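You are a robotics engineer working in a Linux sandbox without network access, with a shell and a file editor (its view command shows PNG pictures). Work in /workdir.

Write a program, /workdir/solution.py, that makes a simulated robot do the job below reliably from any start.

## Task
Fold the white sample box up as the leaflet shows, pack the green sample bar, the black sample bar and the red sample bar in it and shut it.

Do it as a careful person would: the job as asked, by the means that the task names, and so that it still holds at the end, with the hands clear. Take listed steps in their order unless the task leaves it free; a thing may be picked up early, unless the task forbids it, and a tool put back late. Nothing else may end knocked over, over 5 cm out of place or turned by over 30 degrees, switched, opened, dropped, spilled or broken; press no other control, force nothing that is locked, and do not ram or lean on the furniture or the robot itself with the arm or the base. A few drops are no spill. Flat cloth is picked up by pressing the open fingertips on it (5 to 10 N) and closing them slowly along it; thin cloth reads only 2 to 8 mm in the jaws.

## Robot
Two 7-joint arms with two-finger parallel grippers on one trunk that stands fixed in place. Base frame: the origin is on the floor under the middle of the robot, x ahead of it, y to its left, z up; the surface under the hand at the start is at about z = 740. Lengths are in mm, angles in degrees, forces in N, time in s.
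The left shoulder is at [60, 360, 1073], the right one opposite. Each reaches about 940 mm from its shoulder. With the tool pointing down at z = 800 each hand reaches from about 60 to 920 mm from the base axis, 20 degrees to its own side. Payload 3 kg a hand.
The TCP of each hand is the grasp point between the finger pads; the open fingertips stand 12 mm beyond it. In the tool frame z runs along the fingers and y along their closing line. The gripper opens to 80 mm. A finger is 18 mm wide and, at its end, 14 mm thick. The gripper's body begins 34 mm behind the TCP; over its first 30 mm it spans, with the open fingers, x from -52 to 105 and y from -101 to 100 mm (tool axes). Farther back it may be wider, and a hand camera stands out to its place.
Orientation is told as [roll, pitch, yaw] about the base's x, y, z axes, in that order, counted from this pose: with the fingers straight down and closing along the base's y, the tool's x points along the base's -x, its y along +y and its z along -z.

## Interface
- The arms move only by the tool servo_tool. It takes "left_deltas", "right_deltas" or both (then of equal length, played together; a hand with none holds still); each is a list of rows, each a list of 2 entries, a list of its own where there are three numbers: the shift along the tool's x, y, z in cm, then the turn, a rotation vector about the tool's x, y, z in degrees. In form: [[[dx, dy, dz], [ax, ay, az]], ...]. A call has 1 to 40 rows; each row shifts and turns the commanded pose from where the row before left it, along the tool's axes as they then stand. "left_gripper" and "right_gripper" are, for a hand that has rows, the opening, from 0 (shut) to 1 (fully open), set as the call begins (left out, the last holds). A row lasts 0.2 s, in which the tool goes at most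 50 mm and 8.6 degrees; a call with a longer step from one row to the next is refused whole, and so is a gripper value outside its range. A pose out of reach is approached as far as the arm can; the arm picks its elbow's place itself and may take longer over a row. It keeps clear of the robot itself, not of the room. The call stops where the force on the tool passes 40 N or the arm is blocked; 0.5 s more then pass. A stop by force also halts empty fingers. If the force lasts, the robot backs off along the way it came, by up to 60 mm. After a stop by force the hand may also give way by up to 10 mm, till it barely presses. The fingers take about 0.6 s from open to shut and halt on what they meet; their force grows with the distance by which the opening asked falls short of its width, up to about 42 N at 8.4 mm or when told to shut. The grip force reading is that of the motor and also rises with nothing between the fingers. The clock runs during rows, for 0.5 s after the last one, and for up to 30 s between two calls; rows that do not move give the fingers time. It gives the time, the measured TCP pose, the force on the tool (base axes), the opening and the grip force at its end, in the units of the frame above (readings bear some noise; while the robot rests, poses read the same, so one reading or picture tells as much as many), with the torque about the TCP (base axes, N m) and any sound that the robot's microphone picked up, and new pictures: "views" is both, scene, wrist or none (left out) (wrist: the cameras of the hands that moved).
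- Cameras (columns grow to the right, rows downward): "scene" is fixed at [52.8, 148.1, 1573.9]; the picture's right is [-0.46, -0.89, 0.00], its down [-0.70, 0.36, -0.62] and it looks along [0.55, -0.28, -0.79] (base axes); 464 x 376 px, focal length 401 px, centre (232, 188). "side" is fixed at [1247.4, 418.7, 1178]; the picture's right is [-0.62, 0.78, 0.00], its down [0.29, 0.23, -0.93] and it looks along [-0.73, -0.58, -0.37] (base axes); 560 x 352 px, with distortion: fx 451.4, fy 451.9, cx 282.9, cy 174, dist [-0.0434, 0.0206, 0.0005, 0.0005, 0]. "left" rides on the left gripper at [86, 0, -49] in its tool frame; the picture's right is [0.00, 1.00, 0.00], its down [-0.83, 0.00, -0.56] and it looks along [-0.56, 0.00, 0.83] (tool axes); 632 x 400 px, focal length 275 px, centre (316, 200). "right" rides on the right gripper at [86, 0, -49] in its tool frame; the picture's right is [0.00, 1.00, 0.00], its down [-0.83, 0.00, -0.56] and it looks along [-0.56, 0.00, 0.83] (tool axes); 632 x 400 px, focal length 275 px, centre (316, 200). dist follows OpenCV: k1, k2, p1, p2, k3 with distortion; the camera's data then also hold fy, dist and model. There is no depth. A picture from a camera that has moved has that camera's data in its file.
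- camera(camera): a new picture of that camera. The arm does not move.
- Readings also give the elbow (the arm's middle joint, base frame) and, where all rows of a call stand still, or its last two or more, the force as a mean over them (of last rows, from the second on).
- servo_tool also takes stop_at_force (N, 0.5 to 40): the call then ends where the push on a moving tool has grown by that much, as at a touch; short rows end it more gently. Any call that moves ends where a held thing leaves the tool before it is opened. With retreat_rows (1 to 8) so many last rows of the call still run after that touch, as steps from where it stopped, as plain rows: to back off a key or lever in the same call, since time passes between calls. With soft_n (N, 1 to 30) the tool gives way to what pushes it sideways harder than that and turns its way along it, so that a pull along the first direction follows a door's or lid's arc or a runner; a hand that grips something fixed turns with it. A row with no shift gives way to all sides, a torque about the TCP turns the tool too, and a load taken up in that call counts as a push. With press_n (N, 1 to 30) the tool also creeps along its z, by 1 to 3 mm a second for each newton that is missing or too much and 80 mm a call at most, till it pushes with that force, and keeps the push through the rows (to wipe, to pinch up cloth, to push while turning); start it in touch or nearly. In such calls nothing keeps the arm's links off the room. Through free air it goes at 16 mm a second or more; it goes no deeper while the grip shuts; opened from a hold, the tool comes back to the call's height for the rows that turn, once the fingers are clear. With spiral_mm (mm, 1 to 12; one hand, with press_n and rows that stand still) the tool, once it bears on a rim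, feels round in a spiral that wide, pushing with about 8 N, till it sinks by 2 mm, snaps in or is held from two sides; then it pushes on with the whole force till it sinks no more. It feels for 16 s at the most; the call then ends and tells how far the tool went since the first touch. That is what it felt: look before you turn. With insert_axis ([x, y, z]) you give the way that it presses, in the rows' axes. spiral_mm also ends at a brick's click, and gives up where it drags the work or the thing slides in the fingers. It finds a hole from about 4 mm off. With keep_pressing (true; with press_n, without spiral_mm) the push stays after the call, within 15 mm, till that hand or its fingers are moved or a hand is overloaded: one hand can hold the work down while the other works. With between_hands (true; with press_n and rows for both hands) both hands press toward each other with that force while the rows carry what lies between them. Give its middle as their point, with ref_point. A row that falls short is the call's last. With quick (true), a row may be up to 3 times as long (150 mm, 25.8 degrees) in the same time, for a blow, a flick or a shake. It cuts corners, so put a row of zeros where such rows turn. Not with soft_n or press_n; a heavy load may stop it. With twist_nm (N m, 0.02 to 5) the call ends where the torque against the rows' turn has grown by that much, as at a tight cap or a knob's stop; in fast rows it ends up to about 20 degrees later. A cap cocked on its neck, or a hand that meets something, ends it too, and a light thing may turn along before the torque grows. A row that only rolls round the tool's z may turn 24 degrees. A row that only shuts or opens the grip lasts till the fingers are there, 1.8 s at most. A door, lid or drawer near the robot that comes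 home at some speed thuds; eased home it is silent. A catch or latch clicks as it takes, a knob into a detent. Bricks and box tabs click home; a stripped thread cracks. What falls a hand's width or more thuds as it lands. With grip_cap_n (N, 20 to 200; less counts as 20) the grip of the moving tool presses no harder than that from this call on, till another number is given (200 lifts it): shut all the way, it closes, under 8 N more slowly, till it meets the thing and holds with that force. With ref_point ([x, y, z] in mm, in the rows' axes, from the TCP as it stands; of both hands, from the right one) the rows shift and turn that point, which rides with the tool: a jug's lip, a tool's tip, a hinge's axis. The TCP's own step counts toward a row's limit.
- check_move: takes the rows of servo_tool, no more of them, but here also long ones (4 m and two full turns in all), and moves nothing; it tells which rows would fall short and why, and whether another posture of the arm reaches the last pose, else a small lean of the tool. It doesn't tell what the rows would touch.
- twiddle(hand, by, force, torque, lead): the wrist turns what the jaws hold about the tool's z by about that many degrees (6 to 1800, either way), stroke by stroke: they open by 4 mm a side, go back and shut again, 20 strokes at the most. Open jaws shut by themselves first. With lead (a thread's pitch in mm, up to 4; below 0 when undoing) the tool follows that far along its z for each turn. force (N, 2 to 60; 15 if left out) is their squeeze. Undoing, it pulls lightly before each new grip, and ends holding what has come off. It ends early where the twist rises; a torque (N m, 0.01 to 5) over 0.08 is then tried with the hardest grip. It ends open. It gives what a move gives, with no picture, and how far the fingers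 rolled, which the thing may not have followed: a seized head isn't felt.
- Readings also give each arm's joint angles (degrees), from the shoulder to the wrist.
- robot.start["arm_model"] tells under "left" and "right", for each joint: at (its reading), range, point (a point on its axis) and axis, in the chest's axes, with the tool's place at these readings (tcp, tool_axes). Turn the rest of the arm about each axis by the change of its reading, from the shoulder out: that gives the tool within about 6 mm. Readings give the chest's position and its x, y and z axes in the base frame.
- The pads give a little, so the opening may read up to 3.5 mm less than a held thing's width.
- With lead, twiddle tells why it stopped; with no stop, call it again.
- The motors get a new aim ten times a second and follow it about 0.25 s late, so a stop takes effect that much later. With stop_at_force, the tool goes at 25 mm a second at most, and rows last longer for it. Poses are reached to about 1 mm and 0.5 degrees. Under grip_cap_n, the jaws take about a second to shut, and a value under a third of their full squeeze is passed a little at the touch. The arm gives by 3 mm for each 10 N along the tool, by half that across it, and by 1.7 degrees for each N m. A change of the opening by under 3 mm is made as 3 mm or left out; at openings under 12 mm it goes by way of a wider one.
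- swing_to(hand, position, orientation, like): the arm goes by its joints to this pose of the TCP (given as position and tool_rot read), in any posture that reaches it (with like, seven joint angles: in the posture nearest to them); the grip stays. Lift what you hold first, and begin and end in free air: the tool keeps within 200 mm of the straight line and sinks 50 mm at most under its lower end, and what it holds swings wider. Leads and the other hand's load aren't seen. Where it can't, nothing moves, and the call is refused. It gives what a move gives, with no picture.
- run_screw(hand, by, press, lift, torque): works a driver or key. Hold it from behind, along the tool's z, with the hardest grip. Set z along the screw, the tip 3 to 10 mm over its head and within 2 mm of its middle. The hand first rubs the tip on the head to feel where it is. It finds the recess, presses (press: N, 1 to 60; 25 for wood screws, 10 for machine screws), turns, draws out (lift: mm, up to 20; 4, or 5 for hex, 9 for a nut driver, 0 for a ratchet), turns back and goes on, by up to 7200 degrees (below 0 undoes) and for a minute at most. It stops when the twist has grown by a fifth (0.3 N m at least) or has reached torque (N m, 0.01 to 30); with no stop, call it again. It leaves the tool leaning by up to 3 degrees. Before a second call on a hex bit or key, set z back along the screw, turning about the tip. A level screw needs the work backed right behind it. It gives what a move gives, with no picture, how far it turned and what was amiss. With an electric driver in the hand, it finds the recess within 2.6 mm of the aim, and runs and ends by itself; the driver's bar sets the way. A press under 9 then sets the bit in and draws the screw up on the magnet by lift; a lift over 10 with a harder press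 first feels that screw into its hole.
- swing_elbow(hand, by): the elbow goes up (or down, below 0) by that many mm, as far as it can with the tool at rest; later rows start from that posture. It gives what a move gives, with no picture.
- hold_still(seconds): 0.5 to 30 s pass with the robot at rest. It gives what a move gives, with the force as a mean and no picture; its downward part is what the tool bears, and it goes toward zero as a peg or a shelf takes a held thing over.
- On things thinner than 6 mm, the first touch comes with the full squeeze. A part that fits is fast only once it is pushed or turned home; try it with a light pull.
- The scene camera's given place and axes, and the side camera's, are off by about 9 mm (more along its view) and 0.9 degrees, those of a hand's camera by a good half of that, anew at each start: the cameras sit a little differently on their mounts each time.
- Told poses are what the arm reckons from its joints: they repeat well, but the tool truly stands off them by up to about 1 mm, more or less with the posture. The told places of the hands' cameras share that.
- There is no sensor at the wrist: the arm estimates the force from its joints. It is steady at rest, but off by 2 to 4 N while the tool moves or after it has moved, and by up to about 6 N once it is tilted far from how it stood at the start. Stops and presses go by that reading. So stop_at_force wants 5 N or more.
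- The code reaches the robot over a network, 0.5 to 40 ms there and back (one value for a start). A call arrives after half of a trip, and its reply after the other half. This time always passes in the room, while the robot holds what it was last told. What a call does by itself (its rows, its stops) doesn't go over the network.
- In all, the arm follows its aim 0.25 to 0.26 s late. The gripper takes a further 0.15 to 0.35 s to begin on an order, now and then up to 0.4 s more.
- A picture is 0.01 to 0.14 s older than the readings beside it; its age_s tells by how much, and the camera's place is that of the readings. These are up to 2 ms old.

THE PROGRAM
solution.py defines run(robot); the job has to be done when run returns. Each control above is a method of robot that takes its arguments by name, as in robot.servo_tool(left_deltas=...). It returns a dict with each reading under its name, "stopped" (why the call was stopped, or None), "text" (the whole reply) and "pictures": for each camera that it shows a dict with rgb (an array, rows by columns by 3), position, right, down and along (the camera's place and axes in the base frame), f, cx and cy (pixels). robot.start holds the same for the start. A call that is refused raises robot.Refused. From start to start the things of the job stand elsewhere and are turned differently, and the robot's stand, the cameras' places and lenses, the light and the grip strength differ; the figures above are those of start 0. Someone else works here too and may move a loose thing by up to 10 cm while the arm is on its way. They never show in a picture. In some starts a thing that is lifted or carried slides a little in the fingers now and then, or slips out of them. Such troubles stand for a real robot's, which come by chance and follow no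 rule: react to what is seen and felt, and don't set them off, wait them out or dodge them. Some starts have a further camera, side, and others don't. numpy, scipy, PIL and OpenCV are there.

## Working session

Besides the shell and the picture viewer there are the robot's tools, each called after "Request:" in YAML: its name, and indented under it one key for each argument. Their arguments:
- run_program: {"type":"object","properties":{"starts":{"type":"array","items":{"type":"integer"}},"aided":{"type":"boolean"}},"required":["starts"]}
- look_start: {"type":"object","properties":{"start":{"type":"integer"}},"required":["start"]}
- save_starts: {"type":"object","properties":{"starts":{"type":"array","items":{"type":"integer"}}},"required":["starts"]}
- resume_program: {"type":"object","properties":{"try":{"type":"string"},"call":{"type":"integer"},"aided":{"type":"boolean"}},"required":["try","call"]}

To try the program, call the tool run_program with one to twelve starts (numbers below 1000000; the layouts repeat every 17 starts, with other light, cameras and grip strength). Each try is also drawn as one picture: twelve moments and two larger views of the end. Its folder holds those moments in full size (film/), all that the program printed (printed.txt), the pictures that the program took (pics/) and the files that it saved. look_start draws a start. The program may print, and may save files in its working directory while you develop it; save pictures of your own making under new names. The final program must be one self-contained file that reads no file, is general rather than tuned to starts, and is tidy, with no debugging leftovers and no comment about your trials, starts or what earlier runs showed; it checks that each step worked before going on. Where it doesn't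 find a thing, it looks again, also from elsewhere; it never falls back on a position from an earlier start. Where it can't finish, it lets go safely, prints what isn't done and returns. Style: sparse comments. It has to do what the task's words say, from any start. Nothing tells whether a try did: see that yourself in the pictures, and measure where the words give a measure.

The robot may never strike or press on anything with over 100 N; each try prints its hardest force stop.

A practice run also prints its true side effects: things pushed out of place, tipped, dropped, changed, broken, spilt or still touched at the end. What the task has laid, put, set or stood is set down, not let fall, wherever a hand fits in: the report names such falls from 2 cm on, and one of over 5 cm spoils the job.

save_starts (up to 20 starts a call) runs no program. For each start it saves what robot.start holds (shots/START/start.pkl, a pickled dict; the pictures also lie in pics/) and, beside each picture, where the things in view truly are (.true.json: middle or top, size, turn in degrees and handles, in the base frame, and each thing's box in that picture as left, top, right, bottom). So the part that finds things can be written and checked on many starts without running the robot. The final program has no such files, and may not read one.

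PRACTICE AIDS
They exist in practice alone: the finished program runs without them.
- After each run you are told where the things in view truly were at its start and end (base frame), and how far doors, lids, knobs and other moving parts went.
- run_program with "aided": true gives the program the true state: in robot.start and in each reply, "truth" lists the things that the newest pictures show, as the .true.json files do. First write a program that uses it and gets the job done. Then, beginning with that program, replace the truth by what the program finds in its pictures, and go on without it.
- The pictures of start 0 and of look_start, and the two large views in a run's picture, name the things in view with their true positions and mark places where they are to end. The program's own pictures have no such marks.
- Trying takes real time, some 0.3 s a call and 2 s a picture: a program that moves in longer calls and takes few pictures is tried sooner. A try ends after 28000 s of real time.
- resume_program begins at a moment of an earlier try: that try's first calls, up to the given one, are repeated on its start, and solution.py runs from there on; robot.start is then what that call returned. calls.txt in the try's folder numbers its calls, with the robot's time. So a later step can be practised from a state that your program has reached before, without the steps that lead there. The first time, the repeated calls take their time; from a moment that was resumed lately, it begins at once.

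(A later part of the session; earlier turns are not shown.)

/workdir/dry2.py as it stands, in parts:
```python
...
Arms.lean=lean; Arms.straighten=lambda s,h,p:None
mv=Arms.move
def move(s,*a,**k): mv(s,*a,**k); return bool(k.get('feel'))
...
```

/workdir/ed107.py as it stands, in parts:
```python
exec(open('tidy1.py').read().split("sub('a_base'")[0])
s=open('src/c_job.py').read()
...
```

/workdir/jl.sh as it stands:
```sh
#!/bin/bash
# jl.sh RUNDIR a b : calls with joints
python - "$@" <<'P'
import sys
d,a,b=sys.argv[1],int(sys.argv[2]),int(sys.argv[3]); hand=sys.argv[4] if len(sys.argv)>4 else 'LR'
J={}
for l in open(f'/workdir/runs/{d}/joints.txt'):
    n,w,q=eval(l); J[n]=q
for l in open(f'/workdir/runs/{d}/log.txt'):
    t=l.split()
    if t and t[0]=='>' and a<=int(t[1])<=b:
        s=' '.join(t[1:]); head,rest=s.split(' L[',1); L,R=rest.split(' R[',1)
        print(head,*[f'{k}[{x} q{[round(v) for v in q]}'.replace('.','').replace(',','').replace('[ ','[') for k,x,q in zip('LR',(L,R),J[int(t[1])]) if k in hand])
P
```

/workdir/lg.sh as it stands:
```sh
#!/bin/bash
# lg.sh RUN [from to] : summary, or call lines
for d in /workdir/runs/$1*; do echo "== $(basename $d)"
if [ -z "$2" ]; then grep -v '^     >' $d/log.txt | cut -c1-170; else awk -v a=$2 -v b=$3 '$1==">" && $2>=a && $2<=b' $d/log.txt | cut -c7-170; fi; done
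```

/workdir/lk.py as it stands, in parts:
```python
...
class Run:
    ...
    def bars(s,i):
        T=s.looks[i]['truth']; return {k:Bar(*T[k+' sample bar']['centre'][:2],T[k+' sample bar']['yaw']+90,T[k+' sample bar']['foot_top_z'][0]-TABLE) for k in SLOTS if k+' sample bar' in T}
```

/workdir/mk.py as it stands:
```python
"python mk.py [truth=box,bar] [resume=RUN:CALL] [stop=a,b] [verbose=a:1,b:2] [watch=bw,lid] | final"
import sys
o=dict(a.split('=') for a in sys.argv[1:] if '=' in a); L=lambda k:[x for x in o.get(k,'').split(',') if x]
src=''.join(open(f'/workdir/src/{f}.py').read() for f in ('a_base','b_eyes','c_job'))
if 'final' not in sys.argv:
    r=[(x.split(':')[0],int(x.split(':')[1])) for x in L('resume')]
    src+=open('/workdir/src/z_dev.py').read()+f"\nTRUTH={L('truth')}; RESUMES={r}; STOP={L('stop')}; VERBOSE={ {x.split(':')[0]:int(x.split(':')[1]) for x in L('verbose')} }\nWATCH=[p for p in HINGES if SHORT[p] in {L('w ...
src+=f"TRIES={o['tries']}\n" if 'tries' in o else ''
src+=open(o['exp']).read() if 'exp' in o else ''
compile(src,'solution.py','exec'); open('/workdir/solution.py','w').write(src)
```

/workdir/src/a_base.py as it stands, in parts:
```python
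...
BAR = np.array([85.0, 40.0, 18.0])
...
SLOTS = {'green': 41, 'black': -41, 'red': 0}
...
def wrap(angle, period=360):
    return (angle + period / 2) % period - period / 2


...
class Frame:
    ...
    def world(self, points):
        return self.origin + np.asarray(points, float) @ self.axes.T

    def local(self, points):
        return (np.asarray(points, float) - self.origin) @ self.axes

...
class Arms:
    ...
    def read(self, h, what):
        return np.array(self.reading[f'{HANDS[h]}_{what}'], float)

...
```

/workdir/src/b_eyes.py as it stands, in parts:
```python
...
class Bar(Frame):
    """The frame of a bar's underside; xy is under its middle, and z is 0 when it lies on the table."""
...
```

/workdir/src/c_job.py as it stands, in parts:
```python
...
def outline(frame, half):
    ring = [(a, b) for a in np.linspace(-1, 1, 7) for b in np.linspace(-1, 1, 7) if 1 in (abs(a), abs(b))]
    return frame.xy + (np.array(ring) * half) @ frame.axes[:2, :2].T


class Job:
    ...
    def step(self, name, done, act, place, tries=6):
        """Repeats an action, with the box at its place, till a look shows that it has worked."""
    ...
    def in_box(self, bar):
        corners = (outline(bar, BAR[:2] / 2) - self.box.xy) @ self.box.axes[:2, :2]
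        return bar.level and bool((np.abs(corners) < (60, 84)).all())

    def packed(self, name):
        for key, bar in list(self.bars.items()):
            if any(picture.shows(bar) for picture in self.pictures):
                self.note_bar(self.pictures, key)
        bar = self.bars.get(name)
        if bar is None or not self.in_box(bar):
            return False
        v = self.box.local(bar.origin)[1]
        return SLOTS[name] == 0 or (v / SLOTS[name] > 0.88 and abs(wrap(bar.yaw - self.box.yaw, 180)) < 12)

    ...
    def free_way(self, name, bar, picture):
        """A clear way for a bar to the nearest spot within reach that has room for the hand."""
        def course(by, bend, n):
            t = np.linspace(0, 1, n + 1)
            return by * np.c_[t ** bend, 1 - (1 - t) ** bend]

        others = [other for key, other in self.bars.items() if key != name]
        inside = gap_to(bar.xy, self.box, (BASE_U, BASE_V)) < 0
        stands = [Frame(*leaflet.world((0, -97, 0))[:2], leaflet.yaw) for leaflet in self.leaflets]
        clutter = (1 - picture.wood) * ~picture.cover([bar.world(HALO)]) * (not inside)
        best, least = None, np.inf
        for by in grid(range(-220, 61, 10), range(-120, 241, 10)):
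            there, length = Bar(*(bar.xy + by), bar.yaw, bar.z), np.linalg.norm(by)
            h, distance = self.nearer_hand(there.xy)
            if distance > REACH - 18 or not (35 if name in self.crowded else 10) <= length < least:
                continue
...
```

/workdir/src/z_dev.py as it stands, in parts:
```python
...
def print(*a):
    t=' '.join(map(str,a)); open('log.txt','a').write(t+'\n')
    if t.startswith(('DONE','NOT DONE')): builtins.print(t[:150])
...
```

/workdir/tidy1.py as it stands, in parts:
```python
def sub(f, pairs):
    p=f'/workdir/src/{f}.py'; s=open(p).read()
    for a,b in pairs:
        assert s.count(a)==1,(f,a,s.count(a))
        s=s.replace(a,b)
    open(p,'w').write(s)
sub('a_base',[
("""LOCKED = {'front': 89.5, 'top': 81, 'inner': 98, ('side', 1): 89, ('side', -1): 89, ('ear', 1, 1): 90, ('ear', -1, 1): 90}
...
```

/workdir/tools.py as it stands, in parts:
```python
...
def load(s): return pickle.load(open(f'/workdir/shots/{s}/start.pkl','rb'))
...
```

```bash
cd /workdir && python - <<'E'
import pickle,glob,numpy as np
G={}; exec(''.join(open(f'src/{f}.py').read() for f in ('a_base','b_eyes','c_job')),G); globals().update({k:v for k,v in G.items() if k[0]!='_'})
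np.set_printoptions(precision=0,suppress=True)
for d in sorted(glob.glob('runs/099_*')+glob.glob('runs/100_*')):
    L=pickle.load(open(d+'/looks.pkl','rb'))
    i=[k for k,l in enumerate(L) if 'shutting' in l['doing']][0]
    box=Frame(*L[i-1]['state']['box'][1:]); o=''
    for name in SLOTS:
        b=L[i]['state']['bars'].get(name)
        if b is None: o+=f' {name} LOST'; continue
        bar=Bar(*b[1:]); c=np.abs((outline(bar,BAR[:2]/2)-box.xy)@box.axes[:2,:2]).max(0)
        t=L[i-1]['truth'].get(name+' sample bar')
        o+=f" | {name[0]} {box.local(bar.origin)} y{wrap(bar.yaw-box.yaw,180):.0f} c{c} true{box.local(t['centre'])[:2] if t else None}"
    print(d[-3:],o)
E
```

```text
100  | g [-2. 60.  0.] y-0 c[45. 80.] true[-1. 60.] | b [ -3. -60.   0.] y0 c[46. 80.] true[ -3. -61.] | r [-4. -1.  0.] y-1 c[46. 22.] true[-4. -0.]
101  | g [-2. 62.  0.] y-0 c[45. 82.] true[-3. 60.] | b [ -4. -59.   0.] y-1 c[46. 79.] true[ -4. -61.] | r [-0.  1.  0.] y-0 c[43. 21.] true[-0.  0.]
102  | g [-6. 63.  0.] y-1 c[48. 83.] true[-6. 61.] | b [ -2. -60.   0.] y-1 c[45. 80.] true[ -4. -61.] | r [-6. -1.  0.] y-1 c[49. 22.] true[-6. -2.]
103  | g [-4. 59.  0.] y0 c[46. 79.] true[-4. 59.] | b [ -2. -56.   0.] y-0 c[44. 76.] true[ -2. -64.] | r [-2. -1.  0.] y-1 c[45. 21.] true[-3. -1.]
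104  | g [-3. 60.  0.] y-2 c[46. 82.] true[-4. 61.] | b [ -6. -61.   0.] y1 c[49. 82.] true[ -6. -61.] | r [-3. -1.  0.] y-0 c[46. 21.] true[-4. -0.]
105  | g [-4. 61.  0.] y-1 c[47. 81.] true[-5. 59.] | b [ -5. -62.   0.] y-1 c[48. 82.] true[ -6. -63.] | r [-4.  1.  0.] y-0 c[46. 21.] true[-4.  0.]
106  | g [-3. 68.  0.] y-4 c[47. 91.] true[-2. 67.] | b [ -4. -59.   0.] y-0 c[47. 79.] true[ -6. -60.] | r [-4.  3.  0.] y-0 c[46. 23.] true[-2.  2.]
107  | g [-5. 60.  0.] y-0 c[48. 80.] true[-6. 61.] | b [ -4. -61.   0.] y-0 c[47. 81.] true[ -5. -61.] | r [-5. -1.  0.] y-0 c[48. 21.] true[-6. -1.]
108  | g [-4. 60.  0.] y-1 c[46. 80.] true[-4. 59.] | b [ -1. -62.   0.] y-0 c[43. 82.] true[ -2. -62.] | r [-3.  0.  0.] y0 c[46. 21.] true[-3. -0.]
109  | g [-6. 62.  0.] y0 c[48. 82.] true[-3. 62.] | b [ -1. -60.   0.] y-1 c[44. 80.] true[ -2. -60.] | r [-9. -1.  0.] y-1 c[51. 22.] true[-7. -1.]
110  | g [ 1. 60.  0.] y0 c[44. 80.] true[ 3. 60.] | b [ -8. -63.   0.] y0 c[51. 83.] true[ -6. -63.] | r [-4. -0.  0.] y-1 c[47. 21.] true[-4.  1.]
111  | g [-5. 61.  0.] y-0 c[48. 81.] true[-5. 60.] | b [ -5. -60.   0.] y-0 c[47. 80.] true[ -4. -62.] | r [-4. -0.  0.] y1 c[47. 21.] true[-4. -1.]
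112  | g [-1. 57.  0.] y-0 c[43. 77.] true[-1. 58.] | b [ -6. -64.   0.] y1 c[49. 85.] true[ -7. -65.] | r [-5.  0.  0.] y-2 c[48. 21.] true[-5. -0.]
113  | g [-2. 61.  0.] y1 c[45. 82.] true[-3. 61.] | b [ -3. -65.   0.] y-5 c[47. 88.] true[ -3. -66.] | r [-3.  1.  0.] y0 c[46. 21.] true[-4.  1.]
114  | g [-3. 64.  0.] y-0 c[45. 84.] true[-4. 64.] | b [ -3. -60.   0.] y-1 c[46. 81.] true[ -4. -62.] | r [-3. -0.  0.] y0 c[46. 21.] true[-4. -1.]
115  | g [ 1. 60.  0.] y-1 c[44. 80.] true[ 0. 61.] | b [ -2. -61.   0.] y-1 c[44. 82.] true[ -1. -61.] | r [-0.  0.  0.] y-0 c[43. 21.] true[-2.  1.]
116  | g [-5. 62.  0.] y1 c[48. 83.] true[-6. 63.] | b [ -3. -59.   0.] y1 c[46. 80.] true[ -2. -60.] | r [-4. -1.  0.] y-0 c[46. 21.] true[-4. -1.]
117  | g [-4. 62.  0.] y-0 c[46. 82.] true[-3. 62.] | b [ -2. -59.   0.] y-0 c[44. 79.] true[ -3. -60.] | r [-3.  0.  0.] y-0 c[45. 21.] true[-3. -1.]
118  | g [-5. 63.  0.] y0 c[48. 83.] true[-6. 63.] | b [ -6. -59.   0.] y1 c[49. 80.] true[ -5. -60.] | r [-5.  0.  0.] y-0 c[48. 20.] true[-6. -0.]
119  | g [-4. 62.  0.] y-1 c[47. 82.] true[-5. 62.] | b [ -1. -60.   0.] y-1 c[44. 81.] true[ -2. -60.] | r [-6. -1.  0.] y-1 c[48. 21.] true[-7. -0.]
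```

```bash
cd /workdir && cat > ed108.py <<'E'
exec(open('tidy1.py').read().split("sub('a_base'")[0])
sub('c_job',[
('''        for name in SLOTS:
            self.step(f'packing''','''        for name in [*SLOTS] * 2:  # packing one bar can shift another
            self.step(f'packing'''),
('''        corners = (outline(bar, BAR[:2] / 2) - self.box.xy) @ self.box.axes[:2, :2]
        return bar.level and bool((np.abs(corners) < (60, 84)).all())
''','''        """Whether a bar lies flat on the base and leaves room for the lid's flap and wings."""
        corners = (outline(bar, BAR[:2] / 2) - self.box.xy) @ self.box.axes[:2, :2]
        return bar.level and bool((np.abs(corners) < (60, 86)).all())

    def is_square(self, bar):
        return abs(wrap(bar.yaw - self.box.yaw, 180)) < 12
'''),
('''(v / SLOTS[name] > 0.88 and abs(wrap(bar.yaw - self.box.yaw, 180)) < 12)''','''(v / SLOTS[name] > 0.88 and self.is_square(bar))'''),
('''        """A clear way for a bar to the nearest spot within reach that has room for the hand."""''',
'''        """A bar's way home if it is nearly there, else a clear way to a spot within reach with room for the hand."""'''),
('''        others = [other for key, other in self.bars.items() if key != name]
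        inside =''','''        home = self.box.world((-3, 1.25 * SLOTS[name], 0))[:2] - bar.xy
        if np.linalg.norm(home) < 35 and self.is_square(bar):
            return bar.xy + course(home, 1, 6)
        others = [other for key, other in self.bars.items() if key != name]
        inside ='''),
])
E
python ed108.py; ./lg.sh 099_start106 | tail -5; python mk.py resume=100_start113:480,099_start106:429,100_start111:134 stop=creasing
```

```text
430 930s the red bar 4 (545,-100,1)   
446 961s the lid 1 (548,-99,1) bw=88 lid=77 w+=87 w-=87 ERR lf-21 
   ! 448 stopped in row 2 (right hand): the force on the tool changed by as muc
461 994s the lid 2 (549,-99,1) wt=88 iw=91 lid=92 lf=65 ERR w+-9 
DONE 994
```

```bash
cd /workdir && python mk.py resume=100_start113:480,099_start106:430
```

```text
(no output)
```

Request:
resume_program:
  try: "099_start106"
  call: 430
  aided: true

```text
start 106: the program ran to its end; ended at 1028 s after 53 calls; force stops 0; side effects: none; picture: runs/105_start106/film.png
truly, at the start (base frame, mm): white sample box middle [609.0, -185.0, 741.0], turned 126.0 degrees; green sample bar middle [834.0, -71.0, 749.0], turned -156.0 degrees; white sample box inside top [608.0, -186.0, 743.0], turned 126.0 degrees; black sample bar middle [893.0, -207.0, 749.0], turned 179.0 degrees; red sample bar middle [830.0, -381.0, 749.0], turned 98.0 degrees; white sample box lid middle [454.0, -296.0, 741.0], turned to 0.0 degrees (shut 90.0, open 0.0); white sample box lid flap middle [382.0, -348.0, 741.0], turned to 0.0 degrees (shut 90.0, open 0.0); white sample box left lid wing middle [515.0, -386.0, 741.0], turned to 0.0 degrees (shut 90.0, open 0.0); white sample box right lid wing middle [388.0, -210.0,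 741.0], turned to 0.0 degrees (shut 90.0, open 0.0); white sample box back wall middle [529.0, -242.0, 741.0], turned to -0.0 degrees (shut 90.0, open 0.0); white sample box left back ear middle [599.0, -338.0, 741.0], turned to 0.0 degrees (shut 90.0, open 0.0); white sample box right back ear middle [461.0, -146.0, 741.0], turned to 0.0 degrees (shut 90.0, open 0.0); white sample box right side middle [540.0, -89.0, 741.0], turned to 0.0 degrees (shut 90.0, open 0.0); white sample box right front ear middle [622.0, -31.0, 741.0], turned to -0.0 degrees (shut 90.0, open 0.0); white sample box left side middle [678.0, -281.0, 741.0], turned to 0.0 degrees (shut 90.0, open 0.0); sample box leaflet middle [622.0, -567.0, 873.0], turned -176.0 degrees
truly, at the end (base frame, mm): white sample box middle [550.0, -100.0, 741.0], turned 91.0 degrees; green sample bar middle [550.0, -47.0, 752.0], turned -95.0 degrees; white sample box inside top [548.0, -100.0, 743.0], turned 91.0 degrees; black sample bar middle [546.0, -159.0, 752.0], turned -89.0 degrees; red sample bar middle [547.0, -97.0, 752.0], turned 91.0 degrees; white sample box left lid wing middle [549.0, -192.0, 765.0], turned to 87.4 degrees (shut 90.0, open 0.0); white sample box wall top middle [623.0, -98.0, 785.0], turned to 88.9 degrees (shut 90.0, open 0.0); white sample box right lid wing middle [546.0, -7.0, 765.0], turned to 87.4 degrees (shut 90.0, open 0.0); white sample box left side middle [551.0, -196.0, 763.0], turned to 89.4 degrees (shut 90.0, open 0.0); white sample box right side middle [548.0, -3.0, 763.0], turned to 89.5 degrees (shut 90.0, open 0.0); white sample box right front ear middle [622.0, -29.0, 763.0], turned to 89.5 degrees (shut 90.0, open 0.0); white sample box left front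 ear middle [624.0, -168.0, 763.0], turned to 89.5 degrees (shut 90.0, open 0.0); white sample box lid middle [545.0, -100.0, 781.0], turned to 92.3 degrees (shut 90.0, open 0.0); white sample box inner wall middle [619.0, -98.0, 764.0], turned to 90.1 degrees (shut 90.0, open 0.0); white sample box left back ear middle [478.0, -173.0, 763.0], turned to 89.9 degrees (shut 90.0, open 0.0); white sample box front wall middle [627.0, -98.0, 763.0], turned to 89.3 degrees (shut 90.0, open 0.0)
truly, parts that move: white sample box lid turns from 90 (shut) to 0 (open) degrees: 0 at the start, -0.2 to 92.3 on the way, 92.3 at the end; white sample box lid flap turns from 90 (shut) to 0 (open) degrees: 0 at the start, 0 to 170.3 on the way, 100.1 at the end; white sample box left lid wing turns from 90 (shut) to 0 (open) degrees: 0 at the start, 0 to 90.7 on the way, 87.4 at the end; white sample box right lid wing turns from 90 (shut) to 0 (open) degrees: 0 at the start, -0.3 to 91.1 on the way, 87.4 at the end; white sample box back wall turns from 90 (shut) to 0 (open) degrees: -0 at the start, -1 to 90.6 on the way, 90.4 at the end; white sample box left back ear turns from 90 (shut) to 0 (open) degrees: 0 at the start, -10.4 to 151.8 on the way, 89.9 at the end; white sample box right back ear turns from 90 (shut) to 0 (open) degrees: 0 at the start, -4.1 to 157.4 on the way, 92 at the end; white sample box right side turns from 90 (shut) to 0 (open) degrees: 0 at the start, -1.5 to 136.4 on the way, 89.5 at the end
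DONE 1028
```

```bash
cd /workdir && ./lg.sh 105; ./jl.sh 105_start106 430 450 R | grep -v "view\|straighten"; python mk.py resume=100_start111:134 stop=creasing
```

```text
== 105_start106
433 931s survey 0 (545,-100,1) fw=90 wt=81 iw=98 bw=40 lf=100 s+=89 fe+=90 be+=92 w+=46 s-=89 fe-=90 be-=89 w-=46  
440 940s the back wall 0 (545,-100,1)   
452 963s the green bar 1 (545,-100,1)   
468 996s the lid 1 (549,-100,1) bw=88 lid=76 w+=87 w-=87 ERR lf-22 
483 1028s the lid 2 (550,-100,1) wt=89 iw=90 lid=92 lf=65 ERR w+-10 w--8 
DONE 1028
441 slide_bar R[-53 -135 279] F[0 -0 0] g0 q[17 -14 0 140 -1 54 -74]
442 hover R[-15 61 133] F[-2 -0 0] g0 q[27 19 8 124 -4 37 -178]
444 slide_bar R[-5 68 49] F[-0 -1 0] g0 q[29 31 5 120 -5 29 -176]
445 slide_bar R[-6 68 27] F[-0 -1 1] g0 q[29 34 5 120 -6 27 -176]
446 slide_bar R[-6 68 22] F[-1 -1 1] g0 q[29 34 5 119 -6 26 -176]
447 slide_bar R[-5 67 22] F[-6 -1 8] g0 q[29 35 5 119 -6 27 -176]
448 slide_bar R[-2 53 22] F[-1 3 5] g0 q[28 34 5 120 -6 26 -176]
```

Request:
resume_program:
  try: "100_start111"
  call: 134
  aided: true

```text
start 111: the program ran to its end; ended at 522 s after 95 calls; force stops 0; side effects: none; picture: runs/106_start111/film.png
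truly, at the start (base frame, mm): white sample box middle [578.0, -132.0, 741.0], turned 101.0 degrees; green sample bar middle [801.0, 40.0, 749.0], turned 77.0 degrees; white sample box inside top [576.0, -132.0, 743.0], turned 101.0 degrees; black sample bar middle [830.0, -33.0, 749.0], turned 86.0 degrees; red sample bar middle [820.0, -295.0, 749.0], turned 172.0 degrees; white sample box right front ear middle [653.0, 3.0, 741.0], turned to -0.0 degrees (shut 90.0, open 0.0); white sample box right side middle [555.0, -16.0, 741.0], turned to 0.0 degrees (shut 90.0, open 0.0); sample box leaflet middle [544.0, -394.0, 873.0], turned -172.0 degrees; white sample box right back ear middle [459.0, -36.0, 741.0], turned to 0.0 degrees (shut 90.0, open 0.0); white sample box left back ear middle [506.0, -267.0, 741.0], turned to 0.0 degrees (shut 90.0, open 0.0); white sample box front wall middle [674.0, -113.0, 741.0], turned to -0.0 degrees (shut 90.0, open 0.0); white sample box wall top middle [699.0, -108.0, 741.0], turned to -0.0 degrees (shut 90.0, open 0.0); white sample box inner wall middle [723.0, -103.0, 741.0], turned to 0.0 degrees (shut 90.0, open 0.0); white sample box left lid wing middle [409.0, -277.0, 741.0], turned to 0.0 degrees (shut 90.0, open 0.0); white sample box left side middle [602.0, -248.0, 741.0], turned to 0.0 degrees (shut 90.0, open 0.0); white sample box back wall middle [482.0, -151.0, 741.0], turned to -0.0 degrees (shut 90.0, open 0.0)
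truly, at the end (base frame, mm): white sample box middle [507.0, 2.0, 742.0], turned 92.0 degrees; green sample bar middle [801.0, 40.0, 749.0], turned 77.0 degrees; white sample box inside top [505.0, 2.0, 743.0], turned 92.0 degrees; black sample bar middle [830.0, -33.0, 749.0], turned 86.0 degrees; red sample bar middle [820.0, -295.0, 749.0], turned 172.0 degrees; white sample box right side middle [504.0, 99.0, 763.0], turned to 88.7 degrees (shut 90.0, open 0.0); white sample box left back ear middle [432.0, -74.0, 763.0], turned to 79.3 degrees (shut 90.0, open 0.0); white sample box left side middle [511.0, -95.0, 763.0], turned to 88.7 degrees (shut 90.0, open 0.0); white sample box right back ear middle [427.0, 72.0, 763.0], turned to 79.1 degrees (shut 90.0, open 0.0); white sample box right front ear middle [578.0, 75.0, 764.0], turned to 89.5 degrees (shut 90.0, open 0.0); white sample box left front ear middle [583.0, -65.0, 764.0], turned to 89.5 degrees (shut 90.0, open 0.0); white sample box wall top middle [581.0, 5.0, 785.0], turned to 80.5 degrees (shut 90.0, open 0.0); white sample box inner wall middle [577.0, 5.0, 765.0], turned to 98.5 degrees (shut 90.0, open 0.0); white sample box back wall middle [409.0, -1.0, 742.0], turned to -0.0 degrees (shut 90.0, open 0.0); white sample box left lid wing middle [317.0, -113.0, 742.0], turned to 0.1 degrees (shut 90.0, open 0.0); white sample box front wall middle [584.0, 5.0, 763.0], turned to 89.4 degrees (shut 90.0, open 0.0)
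truly, parts that move: white sample box right front ear turns from 90 (shut) to 0 (open) degrees: -0 at the start, -0 to 118.5 on the way, 89.5 at the end; white sample box right side turns from 90 (shut) to 0 (open) degrees: 0 at the start, 0 to 91.8 on the way, 88.7 at the end; white sample box right back ear turns from 90 (shut) to 0 (open) degrees: 0 at the start, 0 to 79.3 on the way, 79.1 at the end; white sample box left back ear turns from 90 (shut) to 0 (open) degrees: 0 at the start, 0 to 79.5 on the way, 79.3 at the end; white sample box front wall turns from 90 (shut) to 0 (open) degrees: -0 at the start, -0 to 95.2 on the way, 89.4 at the end; white sample box wall top turns from 90 (shut) to 0 (open) degrees: -0 at the start, -0.1 to 98.1 on the way, 80.5 at the end; white sample box inner wall turns from 90 (shut) to 0 (open) degrees: 0 at the start, -1.3 to 108.7 on the way, 98.5 at the end; white sample box left lid wing turns from 90 (shut) to 0 (open) degrees: 0 at the start, 0 to 0.1 on the way, 0.1 at the end
NOT DONE rolling over the front wall dev stop
```

```bash
cd /workdir && ./lg.sh 106
```

```text
== 106_start111
137 329s survey 0 (506,2,2) s+=77 fe+=81 be+=79 s-=78 fe-=81 be-=80  
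rolling over the front wall: the edge has slipped off the finger
171 387s the front wall 1 (506,2,2) wt=11 lf=4  cpu30
   ! 203 stopped in row 5 (left hand): the held thing left the tool; the comman
   ! 204 stopped in row 1 (left hand): the held thing left the tool; the comman
228 515s the front wall 2 (507,2,2) fw=89 wt=80 iw=98 s+=89 fe+=90 s-=89 fe-=90  
NOT DONE rolling over the front wall dev stop
```

```bash
cd /workdir && sed -i 's/^mv=Arms.move/pe=Job.pass_ears; Job.pass_ears=lambda s:(pe(s),15)[1]\nmv=Arms.move/' dry2.py && (python dry2.py 11,7 8 > /tmp/a.txt 2>&1 & python dry2.py 4,1 8 > /tmp/b.txt 2>&1; wait); cat /tmp/a.txt /tmp/b.txt | cut -c1-150 | grep -v "card\|'table'\|'j6'"; cp -r src src_bak106; python mk.py final; wc -l solution.py; awk 'length>120' solution.py; python -m pyflakes solution.py 2>&1 | head
```

```text
  slide green [858.  65.] [778. 105.]
  slide black [825. -67.] [775. -97.]
  slide red [ 863. -210.] [ 783. -150.]
start 11 time 710 calls 278
   (' up the flap', 'arm') (117, (('fore', 'l7'), 'fold_flap', 347))
  slide green [857.  57.] [767.  77.]
  slide black [883. -52.] [773. -92.]
  slide red [ 895. -209.] [765. -79.]
start 7 time 703 calls 271
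   (' up the flap', 'arm') (117, (('fore', 'l7'), 'fold_flap', 347))
   ('he black bar', 'j4') (49, (-1, 'slide_bar', 700))
   (' the red bar', 'leaf') (16, ('block', 'slide_bar', 700))
  slide green [834. -71.] [ 774. -101.]
  slide black [ 893. -207.] [ 813. -247.]
  slide red [ 830. -381.] [ 820. -351.]
start 4 time 708 calls 278
   (' up the flap', 'arm') (117, (('l7', 'fore'), 'fold_flap', 347))
  slide green [806.  -3.] [746. -33.]
  slide black [ 852. -123.] [ 792. -153.]
  slide red [ 846. -342.] [ 806. -252.]
start 1 time 710 calls 278
   ('ng up a side', 'arm') (143, (('l7', 'fore'), 'drag', 236))
   (' up the flap', 'arm') (118, (('l7', 'fore'), 'fold_flap', 347))
   ('ting the lid', 'leaf') (23, ('cam', 'lower_lid', 547))
1569 solution.py
python3.13: No module named pyflakes
```

```bash
cd /workdir; grep -c "truth\|pickle\|open(" solution.py; tail -12 solution.py
```

```text
0
        self.bars[name] = Bar(*slot(0)[0][:2], self.box.yaw, CARD)
        arms.go(h, slot(70), shifted(slot(200), self.box.axes @ vec(60, 0, 0)), grip=47, step=25)


def run(robot):
    job = Job(robot)
    try:
        job.work()
        print('The box is folded, packed and shut.')
    except (Stuck, Blocked, robot.Refused) as why:
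        job.let_go()
        print(f'Not done: {job.doing} and what follows it ({why}).')
```

Request:
run_program:
  starts: [200,201,202,203,204,205,206,207,208,209]

```text
start 200: the program ran to its end; ended at 976 s after 446 calls; force stops 0; side effects: none; picture: runs/107_start200/film.png
truly, at the start (base frame, mm): white sample box middle [619.0, -136.0, 741.0], turned 63.0 degrees; green sample bar middle [881.0, 57.0, 749.0], turned 37.0 degrees; white sample box inside top [617.0, -135.0, 743.0], turned 63.0 degrees; black sample bar middle [887.0, -56.0, 749.0], turned 161.0 degrees; red sample bar middle [831.0, -214.0, 749.0], turned 140.0 degrees; sample box leaflet middle [573.0, -401.0, 873.0], turned 180.0 degrees; white sample box left side middle [566.0, -242.0, 741.0], turned to -0.0 degrees (shut 90.0, open 0.0); white sample box left front ear middle [655.0, -286.0, 741.0], turned to -0.0 degrees (shut 90.0, open 0.0); white sample box right back ear middle [585.0, 13.0, 741.0], turned to 0.0 degrees (shut 90.0, open 0.0); white sample box left back ear middle [479.0, -197.0, 741.0], turned to 0.0 degrees (shut 90.0, open 0.0); white sample box right lid wing middle [494.0, 48.0, 742.0], turned to 0.0 degrees (shut 90.0, open 0.0); white sample box right side middle [672.0, -30.0, 741.0], turned to 0.0 degrees (shut 90.0, open 0.0); white sample box front wall middle [707.0, -180.0, 742.0], turned to 0.0 degrees (shut 90.0, open 0.0); white sample box wall top middle [729.0, -191.0, 742.0], turned to -0.0 degrees (shut 90.0, open 0.0); white sample box inner wall middle [751.0, -202.0, 742.0], turned to -0.0 degrees (shut 90.0, open 0.0); white sample box left lid wing middle [397.0, -145.0, 741.0], turned to 0.0 degrees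 (shut 90.0, open 0.0)
truly, at the end (base frame, mm): white sample box middle [550.0, 57.0, 741.0], turned 91.0 degrees; green sample bar middle [543.0, 117.0, 752.0], turned -89.0 degrees; white sample box inside top [548.0, 57.0, 743.0], turned 91.0 degrees; black sample bar middle [548.0, -5.0, 752.0], turned -89.0 degrees; red sample bar middle [547.0, 58.0, 752.0], turned -89.0 degrees; white sample box left lid wing middle [549.0, -36.0, 765.0], turned to 87.4 degrees (shut 90.0, open 0.0); white sample box left side middle [552.0, -40.0, 763.0], turned to 89.5 degrees (shut 90.0, open 0.0); white sample box wall top middle [623.0, 58.0, 785.0], turned to 89.0 degrees (shut 90.0, open 0.0); white sample box left front ear middle [624.0, -11.0, 763.0], turned to 89.5 degrees (shut 90.0, open 0.0); white sample box right lid wing middle [545.0, 150.0, 765.0], turned to 87.4 degrees (shut 90.0, open 0.0); white sample box right side middle [548.0, 154.0, 763.0], turned to 89.5 degrees (shut 90.0, open 0.0); white sample box right front ear middle [622.0, 128.0, 763.0], turned to 89.5 degrees (shut 90.0, open 0.0); white sample box lid middle [545.0, 57.0, 781.0], turned to 92.3 degrees (shut 90.0, open 0.0); white sample box left back ear middle [478.0, -17.0, 763.0], turned to 91.1 degrees (shut 90.0, open 0.0); white sample box inner wall middle [619.0, 58.0, 764.0], turned to 90.0 degrees (shut 90.0, open 0.0); white sample box front wall middle [627.0, 58.0, 763.0], turned to 89.3 degrees (shut 90.0, open 0.0)
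truly, parts that move: white sample box left side turns from 90 (shut) to 0 (open) degrees: -0 at the start, -0 to 135.9 on the way, 89.5 at the end; white sample box left front ear turns from 90 (shut) to 0 (open) degrees: -0 at the start, -3.2 to 143.3 on the way, 89.5 at the end; white sample box right back ear turns from 90 (shut) to 0 (open) degrees: 0 at the start, -1.8 to 156.3 on the way, 91 at the end; white sample box left back ear turns from 90 (shut) to 0 (open) degrees: 0 at the start, -3.2 to 155.9 on the way, 91.1 at the end; white sample box right lid wing turns from 90 (shut) to 0 (open) degrees: 0 at the start, -0.7 to 88.9 on the way, 87.4 at the end; white sample box right side turns from 90 (shut) to 0 (open) degrees: 0 at the start, -0.9 to 135.2 on the way, 89.5 at the end; white sample box front wall turns from 90 (shut) to 0 (open) degrees: 0 at the start, -1.2 to 93.6 on the way, 89.3 at the end; white sample box wall top turns from 90 (shut) to 0 (open) degrees: -0 at the start, -0 to 97.9 on the way, 89 at the end
The box is folded, packed and shut.

start 201: the program ran to its end; ended at 1021 s after 478 calls; force stops 2, the hardest at 40 N; side effects: none; picture: runs/107_start201/film.png
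truly, at the start (base frame, mm): white sample box middle [583.0, -87.0, 741.0], turned 105.0 degrees; green sample bar middle [807.0, -18.0, 749.0], turned -31.0 degrees; white sample box inside top [581.0, -88.0, 743.0], turned 105.0 degrees; black sample bar middle [840.0, -198.0, 749.0], turned 17.0 degrees; red sample bar middle [763.0, -323.0, 749.0], turned 41.0 degrees; white sample box right side middle [552.0, 27.0, 741.0], turned to 0.0 degrees (shut 90.0, open 0.0); white sample box right front ear middle [648.0, 53.0, 741.0], turned to -0.0 degrees (shut 90.0, open 0.0); sample box leaflet middle [618.0, -511.0, 873.0], turned -177.0 degrees; white sample box left back ear middle [519.0, -227.0, 741.0], turned to 0.0 degrees (shut 90.0, open 0.0); white sample box left lid wing middle [424.0, -243.0, 741.0], turned to 0.0 degrees (shut 90.0, open 0.0); white sample box right back ear middle [457.0, 1.0, 741.0], turned to 0.0 degrees (shut 90.0, open 0.0); white sample box left side middle [613.0, -201.0, 741.0], turned to 0.0 degrees (shut 90.0, open 0.0); white sample box front wall middle [677.0, -62.0, 741.0], turned to -0.0 degrees (shut 90.0, open 0.0); white sample box wall top middle [701.0, -55.0, 741.0], turned to -0.0 degrees (shut 90.0, open 0.0); white sample box inner wall middle [725.0, -49.0, 741.0], turned to 0.0 degrees (shut 90.0, open 0.0); white sample box back wall middle [488.0, -113.0, 741.0], turned to -0.0 degrees (shut 90.0, open 0.0)
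truly, at the end (base frame, mm): white sample box middle [549.0, -41.0, 741.0], turned 89.0 degrees; green sample bar middle [544.0, 18.0, 752.0], turned 89.0 degrees; white sample box inside top [547.0, -41.0, 743.0], turned 89.0 degrees; black sample bar middle [546.0, -104.0, 752.0], turned 88.0 degrees; red sample bar middle [547.0, -40.0, 752.0], turned 89.0 degrees; white sample box right lid wing middle [548.0, 52.0, 765.0], turned to 87.4 degrees (shut 90.0, open 0.0); white sample box wall top middle [623.0, -42.0, 785.0], turned to 88.7 degrees (shut 90.0, open 0.0); white sample box right side middle [551.0, 56.0, 763.0], turned to 89.4 degrees (shut 90.0, open 0.0); white sample box left lid wing middle [545.0, -133.0, 765.0], turned to 87.4 degrees (shut 90.0, open 0.0); white sample box left side middle [548.0, -137.0, 763.0], turned to 89.5 degrees (shut 90.0, open 0.0); white sample box right front ear middle [624.0, 28.0, 763.0], turned to 89.5 degrees (shut 90.0, open 0.0); white sample box left front ear middle [622.0, -111.0, 763.0], turned to 89.5 degrees (shut 90.0, open 0.0); white sample box lid middle [545.0, -41.0, 781.0], turned to 92.2 degrees (shut 90.0, open 0.0); white sample box inner wall middle [619.0, -42.0, 764.0], turned to 90.4 degrees (shut 90.0, open 0.0); white sample box front wall middle [626.0, -42.0, 763.0], turned to 89.3 degrees (shut 90.0, open 0.0); white sample box right back ear middle [477.0, 33.0, 763.0], turned to 90.5 degrees (shut 90.0, open 0.0)
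truly, parts that move: white sample box right side turns from 90 (shut) to 0 (open) degrees: 0 at the start, -0.7 to 138.6 on the way, 89.4 at the end; white sample box right front ear turns from 90 (shut) to 0 (open) degrees: -0 at the start, -8.9 to 139.4 on the way, 89.5 at the end; white sample box left back ear turns from 90 (shut) to 0 (open) degrees: 0 at the start, -7.2 to 158.2 on the way, 92.2 at the end; white sample box left lid wing turns from 90 (shut) to 0 (open) degrees: 0 at the start, 0 to 103.9 on the way, 87.4 at the end; white sample box right back ear turns from 90 (shut) to 0 (open) degrees: 0 at the start, -8.8 to 152.8 on the way, 90.5 at the end; white sample box left side turns from 90 (shut) to 0 (open) degrees: 0 at the start, 0 to 137.8 on the way, 89.5 at the end; white sample box front wall turns from 90 (shut) to 0 (open) degrees: -0 at the start, -0.2 to 92.3 on the way, 89.3 at the end; white sample box wall top turns from 90 (shut) to 0 (open) degrees: -0 at the start, -0.1 to 97.9 on the way, 88.7 at the end
folding up a wing: stopped in row 9 (right hand): the force on the tool passed its limit at 40 N (the readings are from after the stop); the commanded pose is now the measured one
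packing the green bar: stopped in row 4 (right hand): the force on the tool passed its limit at 40 N (the readings are from after the stop); the commanded pose is now the measured one
packing the red bar: stopped in row 10 (right hand): the held thing left the tool; the commanded pose is now the measured one
The box is folded, packed and shut.

start 202: the program ran to its end; ended at 966 s after 437 calls; force stops 0; side effects: none; picture: runs/107_start202/film.png
truly, at the start (base frame, mm): white sample box middle [530.0, -104.0, 741.0], turned 55.0 degrees; green sample bar middle [810.0, 40.0, 749.0], turned 118.0 degrees; white sample box inside top [529.0, -103.0, 743.0], turned 55.0 degrees; black sample bar middle [827.0, -74.0, 749.0], turned 168.0 degrees; red sample bar middle [797.0, -228.0, 749.0], turned -15.0 degrees; sample box leaflet middle [639.0, -397.0, 873.0], turned 180.0 degrees; white sample box right back ear middle [519.0, 49.0, 741.0], turned to 0.0 degrees (shut 90.0, open 0.0); white sample box right lid wing middle [434.0, 96.0, 741.0], turned to 0.0 degrees (shut 90.0, open 0.0); white sample box left front ear middle [544.0, -258.0, 741.0], turned to -0.0 degrees (shut 90.0, open 0.0); white sample box right side middle [598.0, -7.0, 741.0], turned to 0.0 degrees (shut 90.0, open 0.0); white sample box back wall middle [450.0, -47.0, 741.0], turned to -0.0 degrees (shut 90.0, open 0.0); white sample box lid middle [374.0, 6.0, 741.0], turned to 0.0 degrees (shut 90.0, open 0.0); white sample box left side middle [462.0, -201.0, 741.0], turned to 0.0 degrees (shut 90.0, open 0.0); white sample box lid flap middle [302.0, 57.0, 741.0], turned to 0.0 degrees (shut 90.0, open 0.0); white sample box wall top middle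 [631.0, -175.0, 741.0], turned to -0.0 degrees (shut 90.0, open 0.0); white sample box inner wall middle [651.0, -189.0, 741.0], turned to 0.0 degrees (shut 90.0, open 0.0)
truly, at the end (base frame, mm): white sample box middle [549.0, 6.0, 741.0], turned 90.0 degrees; green sample bar middle [547.0, 66.0, 752.0], turned 92.0 degrees; white sample box inside top [547.0, 6.0, 743.0], turned 90.0 degrees; black sample bar middle [545.0, -56.0, 752.0], turned -91.0 degrees; red sample bar middle [546.0, 7.0, 752.0], turned 89.0 degrees; white sample box wall top middle [622.0, 5.0, 785.0], turned to 89.0 degrees (shut 90.0, open 0.0); white sample box right lid wing middle [547.0, 99.0, 765.0], turned to 87.4 degrees (shut 90.0, open 0.0); white sample box left lid wing middle [546.0, -87.0, 765.0], turned to 87.4 degrees (shut 90.0, open 0.0); white sample box right side middle [550.0, 103.0, 763.0], turned to 89.4 degrees (shut 90.0, open 0.0); white sample box left side middle [548.0, -91.0, 763.0], turned to 89.4 degrees (shut 90.0, open 0.0); white sample box left front ear middle [622.0, -64.0, 763.0], turned to 89.5 degrees (shut 90.0, open 0.0); white sample box right front ear middle [623.0, 75.0, 763.0], turned to 89.5 degrees (shut 90.0, open 0.0); white sample box lid middle [544.0, 6.0, 781.0], turned to 92.2 degrees (shut 90.0, open 0.0); white sample box inner wall middle [619.0, 6.0, 764.0], turned to 90.0 degrees (shut 90.0, open 0.0); white sample box front wall middle [626.0, 5.0, 763.0], turned to 89.3 degrees (shut 90.0, open 0.0); white sample box right back ear middle [477.0, 79.0, 763.0], turned to 90.9 degrees (shut 90.0, open 0.0)
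truly, parts that move: white sample box right back ear turns from 90 (shut) to 0 (open) degrees: 0 at the start, -7.7 to 156.2 on the way, 90.9 at the end; white sample box right lid wing turns from 90 (shut) to 0 (open) degrees: 0 at the start, -0.6 to 91.6 on the way, 87.4 at the end; white sample box left front ear turns from 90 (shut) to 0 (open) degrees: -0 at the start, -6 to 141.9 on the way, 89.5 at the end; white sample box right side turns from 90 (shut) to 0 (open) degrees: 0 at the start, -0.2 to 138.1 on the way, 89.4 at the end; white sample box back wall turns from 90 (shut) to 0 (open) degrees: -0 at the start, -0.9 to 90.6 on the way, 90.4 at the end; white sample box lid turns from 90 (shut) to 0 (open) degrees: 0 at the start, -0.2 to 92.2 on the way, 92.2 at the end; white sample box left side turns from 90 (shut) to 0 (open) degrees: 0 at the start, 0 to 137.3 on the way, 89.4 at the end; white sample box lid flap turns from 90 (shut) to 0 (open) degrees: 0 at the start, 0 to 170 on the way, 99.9 at the end
The box is folded, packed and shut.

start 203: the program ran to its end; ended at 1042 s after 479 calls; force stops 0; side effects: none; picture: runs/107_start203/film.png
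truly, at the start (base frame, mm): white sample box middle [564.0, -153.0, 741.0], turned 74.0 degrees; green sample bar middle [813.0, 101.0, 749.0], turned -174.0 degrees; white sample box inside top [562.0, -153.0, 743.0], turned 74.0 degrees; black sample bar middle [791.0, -93.0, 749.0], turned -171.0 degrees; red sample bar middle [770.0, -251.0, 749.0], turned -24.0 degrees; sample box leaflet middle [617.0, -417.0, 873.0], turned 179.0 degrees; white sample box right side middle [596.0, -39.0, 741.0], turned to 0.0 degrees (shut 90.0, open 0.0); white sample box left side middle [532.0, -267.0, 741.0], turned to 0.0 degrees (shut 90.0, open 0.0); white sample box right front ear middle [692.0, -67.0, 741.0], turned to -0.0 degrees (shut 90.0, open 0.0); white sample box left back ear middle [438.0, -240.0, 741.0], turned to 0.0 degrees (shut 90.0, open 0.0); white sample box right back ear middle [502.0, -13.0, 741.0], turned to 0.0 degrees (shut 90.0, open 0.0); white sample box left front ear middle [628.0, -294.0, 741.0], turned to -0.0 degrees (shut 90.0, open 0.0); white marble triangle middle [917.0, 76.0, 749.0], turned -5.0 degrees; white sample box left lid wing middle [348.0, -205.0, 741.0], turned to 0.0 degrees (shut 90.0, open 0.0); black marble square middle [917.0, -17.0, 749.0], turned 176.0 degrees; white sample box right lid wing middle [406.0, 4.0, 741.0], turned to 0.0 degrees (shut 90.0, open 0.0)
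truly, at the end (base frame, mm): white sample box middle [548.0, 58.0, 741.0], turned 89.0 degrees; green sample bar middle [544.0, 120.0, 752.0], turned 89.0 degrees; white sample box inside top [546.0, 58.0, 743.0], turned 89.0 degrees; black sample bar middle [545.0, -2.0, 752.0], turned -90.0 degrees; red sample bar middle [544.0, 59.0, 752.0], turned 90.0 degrees; white sample box wall top middle [621.0, 57.0, 785.0], turned to 90.2 degrees (shut 90.0, open 0.0); white sample box right lid wing middle [546.0, 151.0, 765.0], turned to 87.4 degrees (shut 90.0, open 0.0); white sample box left lid wing middle [544.0, -35.0, 765.0], turned to 87.4 degrees (shut 90.0, open 0.0); white sample box right side middle [549.0, 155.0, 763.0], turned to 89.5 degrees (shut 90.0, open 0.0); white sample box left side middle [547.0, -39.0, 763.0], turned to 89.4 degrees (shut 90.0, open 0.0); white sample box left front ear middle [620.0, -12.0, 763.0], turned to 89.5 degrees (shut 90.0, open 0.0); white sample box right front ear middle [622.0, 127.0, 763.0], turned to 89.5 degrees (shut 90.0, open 0.0); white sample box lid middle [543.0, 58.0, 781.0], turned to 92.2 degrees (shut 90.0, open 0.0); white sample box inner wall middle [617.0, 57.0, 763.0], turned to 88.9 degrees (shut 90.0, open 0.0); white sample box front wall middle [625.0, 57.0, 763.0], turned to 89.3 degrees (shut 90.0, open 0.0); white sample box right back ear middle [476.0, 131.0, 763.0], turned to 91.7 degrees (shut 90.0, open 0.0)
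truly, parts that move: white sample box right side turns from 90 (shut) to 0 (open) degrees: 0 at the start, -1 to 137.9 on the way, 89.5 at the end; white sample box left side turns from 90 (shut) to 0 (open) degrees: 0 at the start, 0 to 136.1 on the way, 89.4 at the end; white sample box right front ear turns from 90 (shut) to 0 (open) degrees: -0 at the start, -7.4 to 141.8 on the way, 89.5 at the end; white sample box left back ear turns from 90 (shut) to 0 (open) degrees: 0 at the start, -3.6 to 154.9 on the way, 90.1 at the end; white sample box right back ear turns from 90 (shut) to 0 (open) degrees: 0 at the start, -7.3 to 157.5 on the way, 91.7 at the end; white sample box left front ear turns from 90 (shut) to 0 (open) degrees: -0 at the start, -3.6 to 138.6 on the way, 89.5 at the end; white sample box left lid wing turns from 90 (shut) to 0 (open) degrees: 0 at the start, 0 to 90 on the way, 87.4 at the end; white sample box right lid wing turns from 90 (shut) to 0 (open) degrees: 0 at the start, -1.3 to 88.7 on the way, 87.4 at the end
rolling over the front wall: the edge has slipped off the finger
The box is folded, packed and shut.

start 204: the program ran to its end; ended at 1052 s after 480 calls; force stops 0; side effects: none; picture: runs/107_start204/film.png
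truly, at the start (base frame, mm): white sample box middle [585.0, -111.0, 741.0], turned 81.0 degrees; green sample bar middle [807.0, 24.0, 749.0], turned -118.0 degrees; white sample box inside top [584.0, -111.0, 743.0], turned 81.0 degrees; black sample bar middle [825.0, -121.0, 749.0], turned -166.0 degrees; red sample bar middle [829.0, -229.0, 749.0], turned -4.0 degrees; sample box leaflet middle [538.0, -405.0, 873.0], turned -177.0 degrees; white sample box left back ear middle [470.0, -212.0, 741.0], turned to 0.0 degrees (shut 90.0, open 0.0); white sample box left side middle [567.0, -228.0, 741.0], turned to 0.0 degrees (shut 90.0, open 0.0); white sample box left lid wing middle [377.0, -187.0, 741.0], turned to 0.0 degrees (shut 90.0, open 0.0); white sample box right side middle [604.0, 6.0, 741.0], turned to 0.0 degrees (shut 90.0, open 0.0); white sample box right back ear middle [507.0, 21.0, 741.0], turned to 0.0 degrees (shut 90.0, open 0.0); white sample box right front ear middle [703.0, -10.0, 741.0], turned to -0.0 degrees (shut 90.0, open 0.0); white sample box left front ear middle [666.0, -243.0, 741.0], turned to -0.0 degrees (shut 90.0, open 0.0); white sample box back wall middle [488.0, -95.0, 741.0], turned to -0.0 degrees (shut 90.0, open 0.0); white sample box lid middle [396.0, -81.0, 741.0], turned to 0.0 degrees (shut 90.0, open 0.0); white sample box right lid wing middle [411.0, 26.0, 741.0], turned to 0.0 degrees (shut 90.0, open 0.0)
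truly, at the end (base frame, mm): white sample box middle [549.0, 5.0, 741.0], turned 91.0 degrees; green sample bar middle [546.0, 65.0, 752.0], turned -89.0 degrees; white sample box inside top [548.0, 5.0, 743.0], turned 91.0 degrees; black sample bar middle [549.0, -57.0, 752.0], turned -89.0 degrees; red sample bar middle [544.0, 3.0, 752.0], turned 91.0 degrees; white sample box left lid wing middle [548.0, -88.0, 765.0], turned to 87.4 degrees (shut 90.0, open 0.0); white sample box wall top middle [623.0, 6.0, 785.0], turned to 90.3 degrees (shut 90.0, open 0.0); white sample box left side middle [551.0, -92.0, 763.0], turned to 89.3 degrees (shut 90.0, open 0.0); white sample box right lid wing middle [546.0, 98.0, 765.0], turned to 87.4 degrees (shut 90.0, open 0.0); white sample box left front ear middle [624.0, -64.0, 763.0], turned to 89.5 degrees (shut 90.0, open 0.0); white sample box right side middle [548.0, 102.0, 763.0], turned to 89.3 degrees (shut 90.0, open 0.0); white sample box right front ear middle [622.0, 76.0, 763.0], turned to 89.5 degrees (shut 90.0, open 0.0); white sample box lid middle [545.0, 5.0, 782.0], turned to 91.9 degrees (shut 90.0, open 0.0); white sample box inner wall middle [619.0, 6.0, 763.0], turned to 88.7 degrees (shut 90.0, open 0.0); white sample box left back ear middle [477.0, -68.0, 763.0], turned to 90.3 degrees (shut 90.0, open 0.0); white sample box front wall middle [626.0, 6.0, 763.0], turned to 89.3 degrees (shut 90.0, open 0.0)
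truly, parts that move: white sample box left back ear turns from 90 (shut) to 0 (open) degrees: 0 at the start, -5.8 to 155 on the way, 90.3 at the end; white sample box left side turns from 90 (shut) to 0 (open) degrees: 0 at the start, 0 to 137.2 on the way, 89.3 at the end; white sample box left lid wing turns from 90 (shut) to 0 (open) degrees: 0 at the start, 0 to 88.4 on the way, 87.4 at the end; white sample box right side turns from 90 (shut) to 0 (open) degrees: 0 at the start, -1.3 to 138.8 on the way, 89.3 at the end; white sample box right back ear turns from 90 (shut) to 0 (open) degrees: 0 at the start, -9.2 to 153.7 on the way, 89.8 at the end; white sample box right front ear turns from 90 (shut) to 0 (open) degrees: -0 at the start, -9.2 to 140 on the way, 89.5 at the end; white sample box left front ear turns from 90 (shut) to 0 (open) degrees: -0 at the start, -5.8 to 141.5 on the way, 89.5 at the end; white sample box back wall turns from 90 (shut) to 0 (open) degrees: -0 at the start, -0.9 to 90.6 on the way, 90.4 at the end
rolling over the front wall: the edge has slipped off the finger
packing the green bar: no bar under the finger
The box is folded, packed and shut.

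start 205: the program ran to its end; ended at 1032 s after 464 calls; force stops 0; side effects: none; picture: runs/107_start205/film.png
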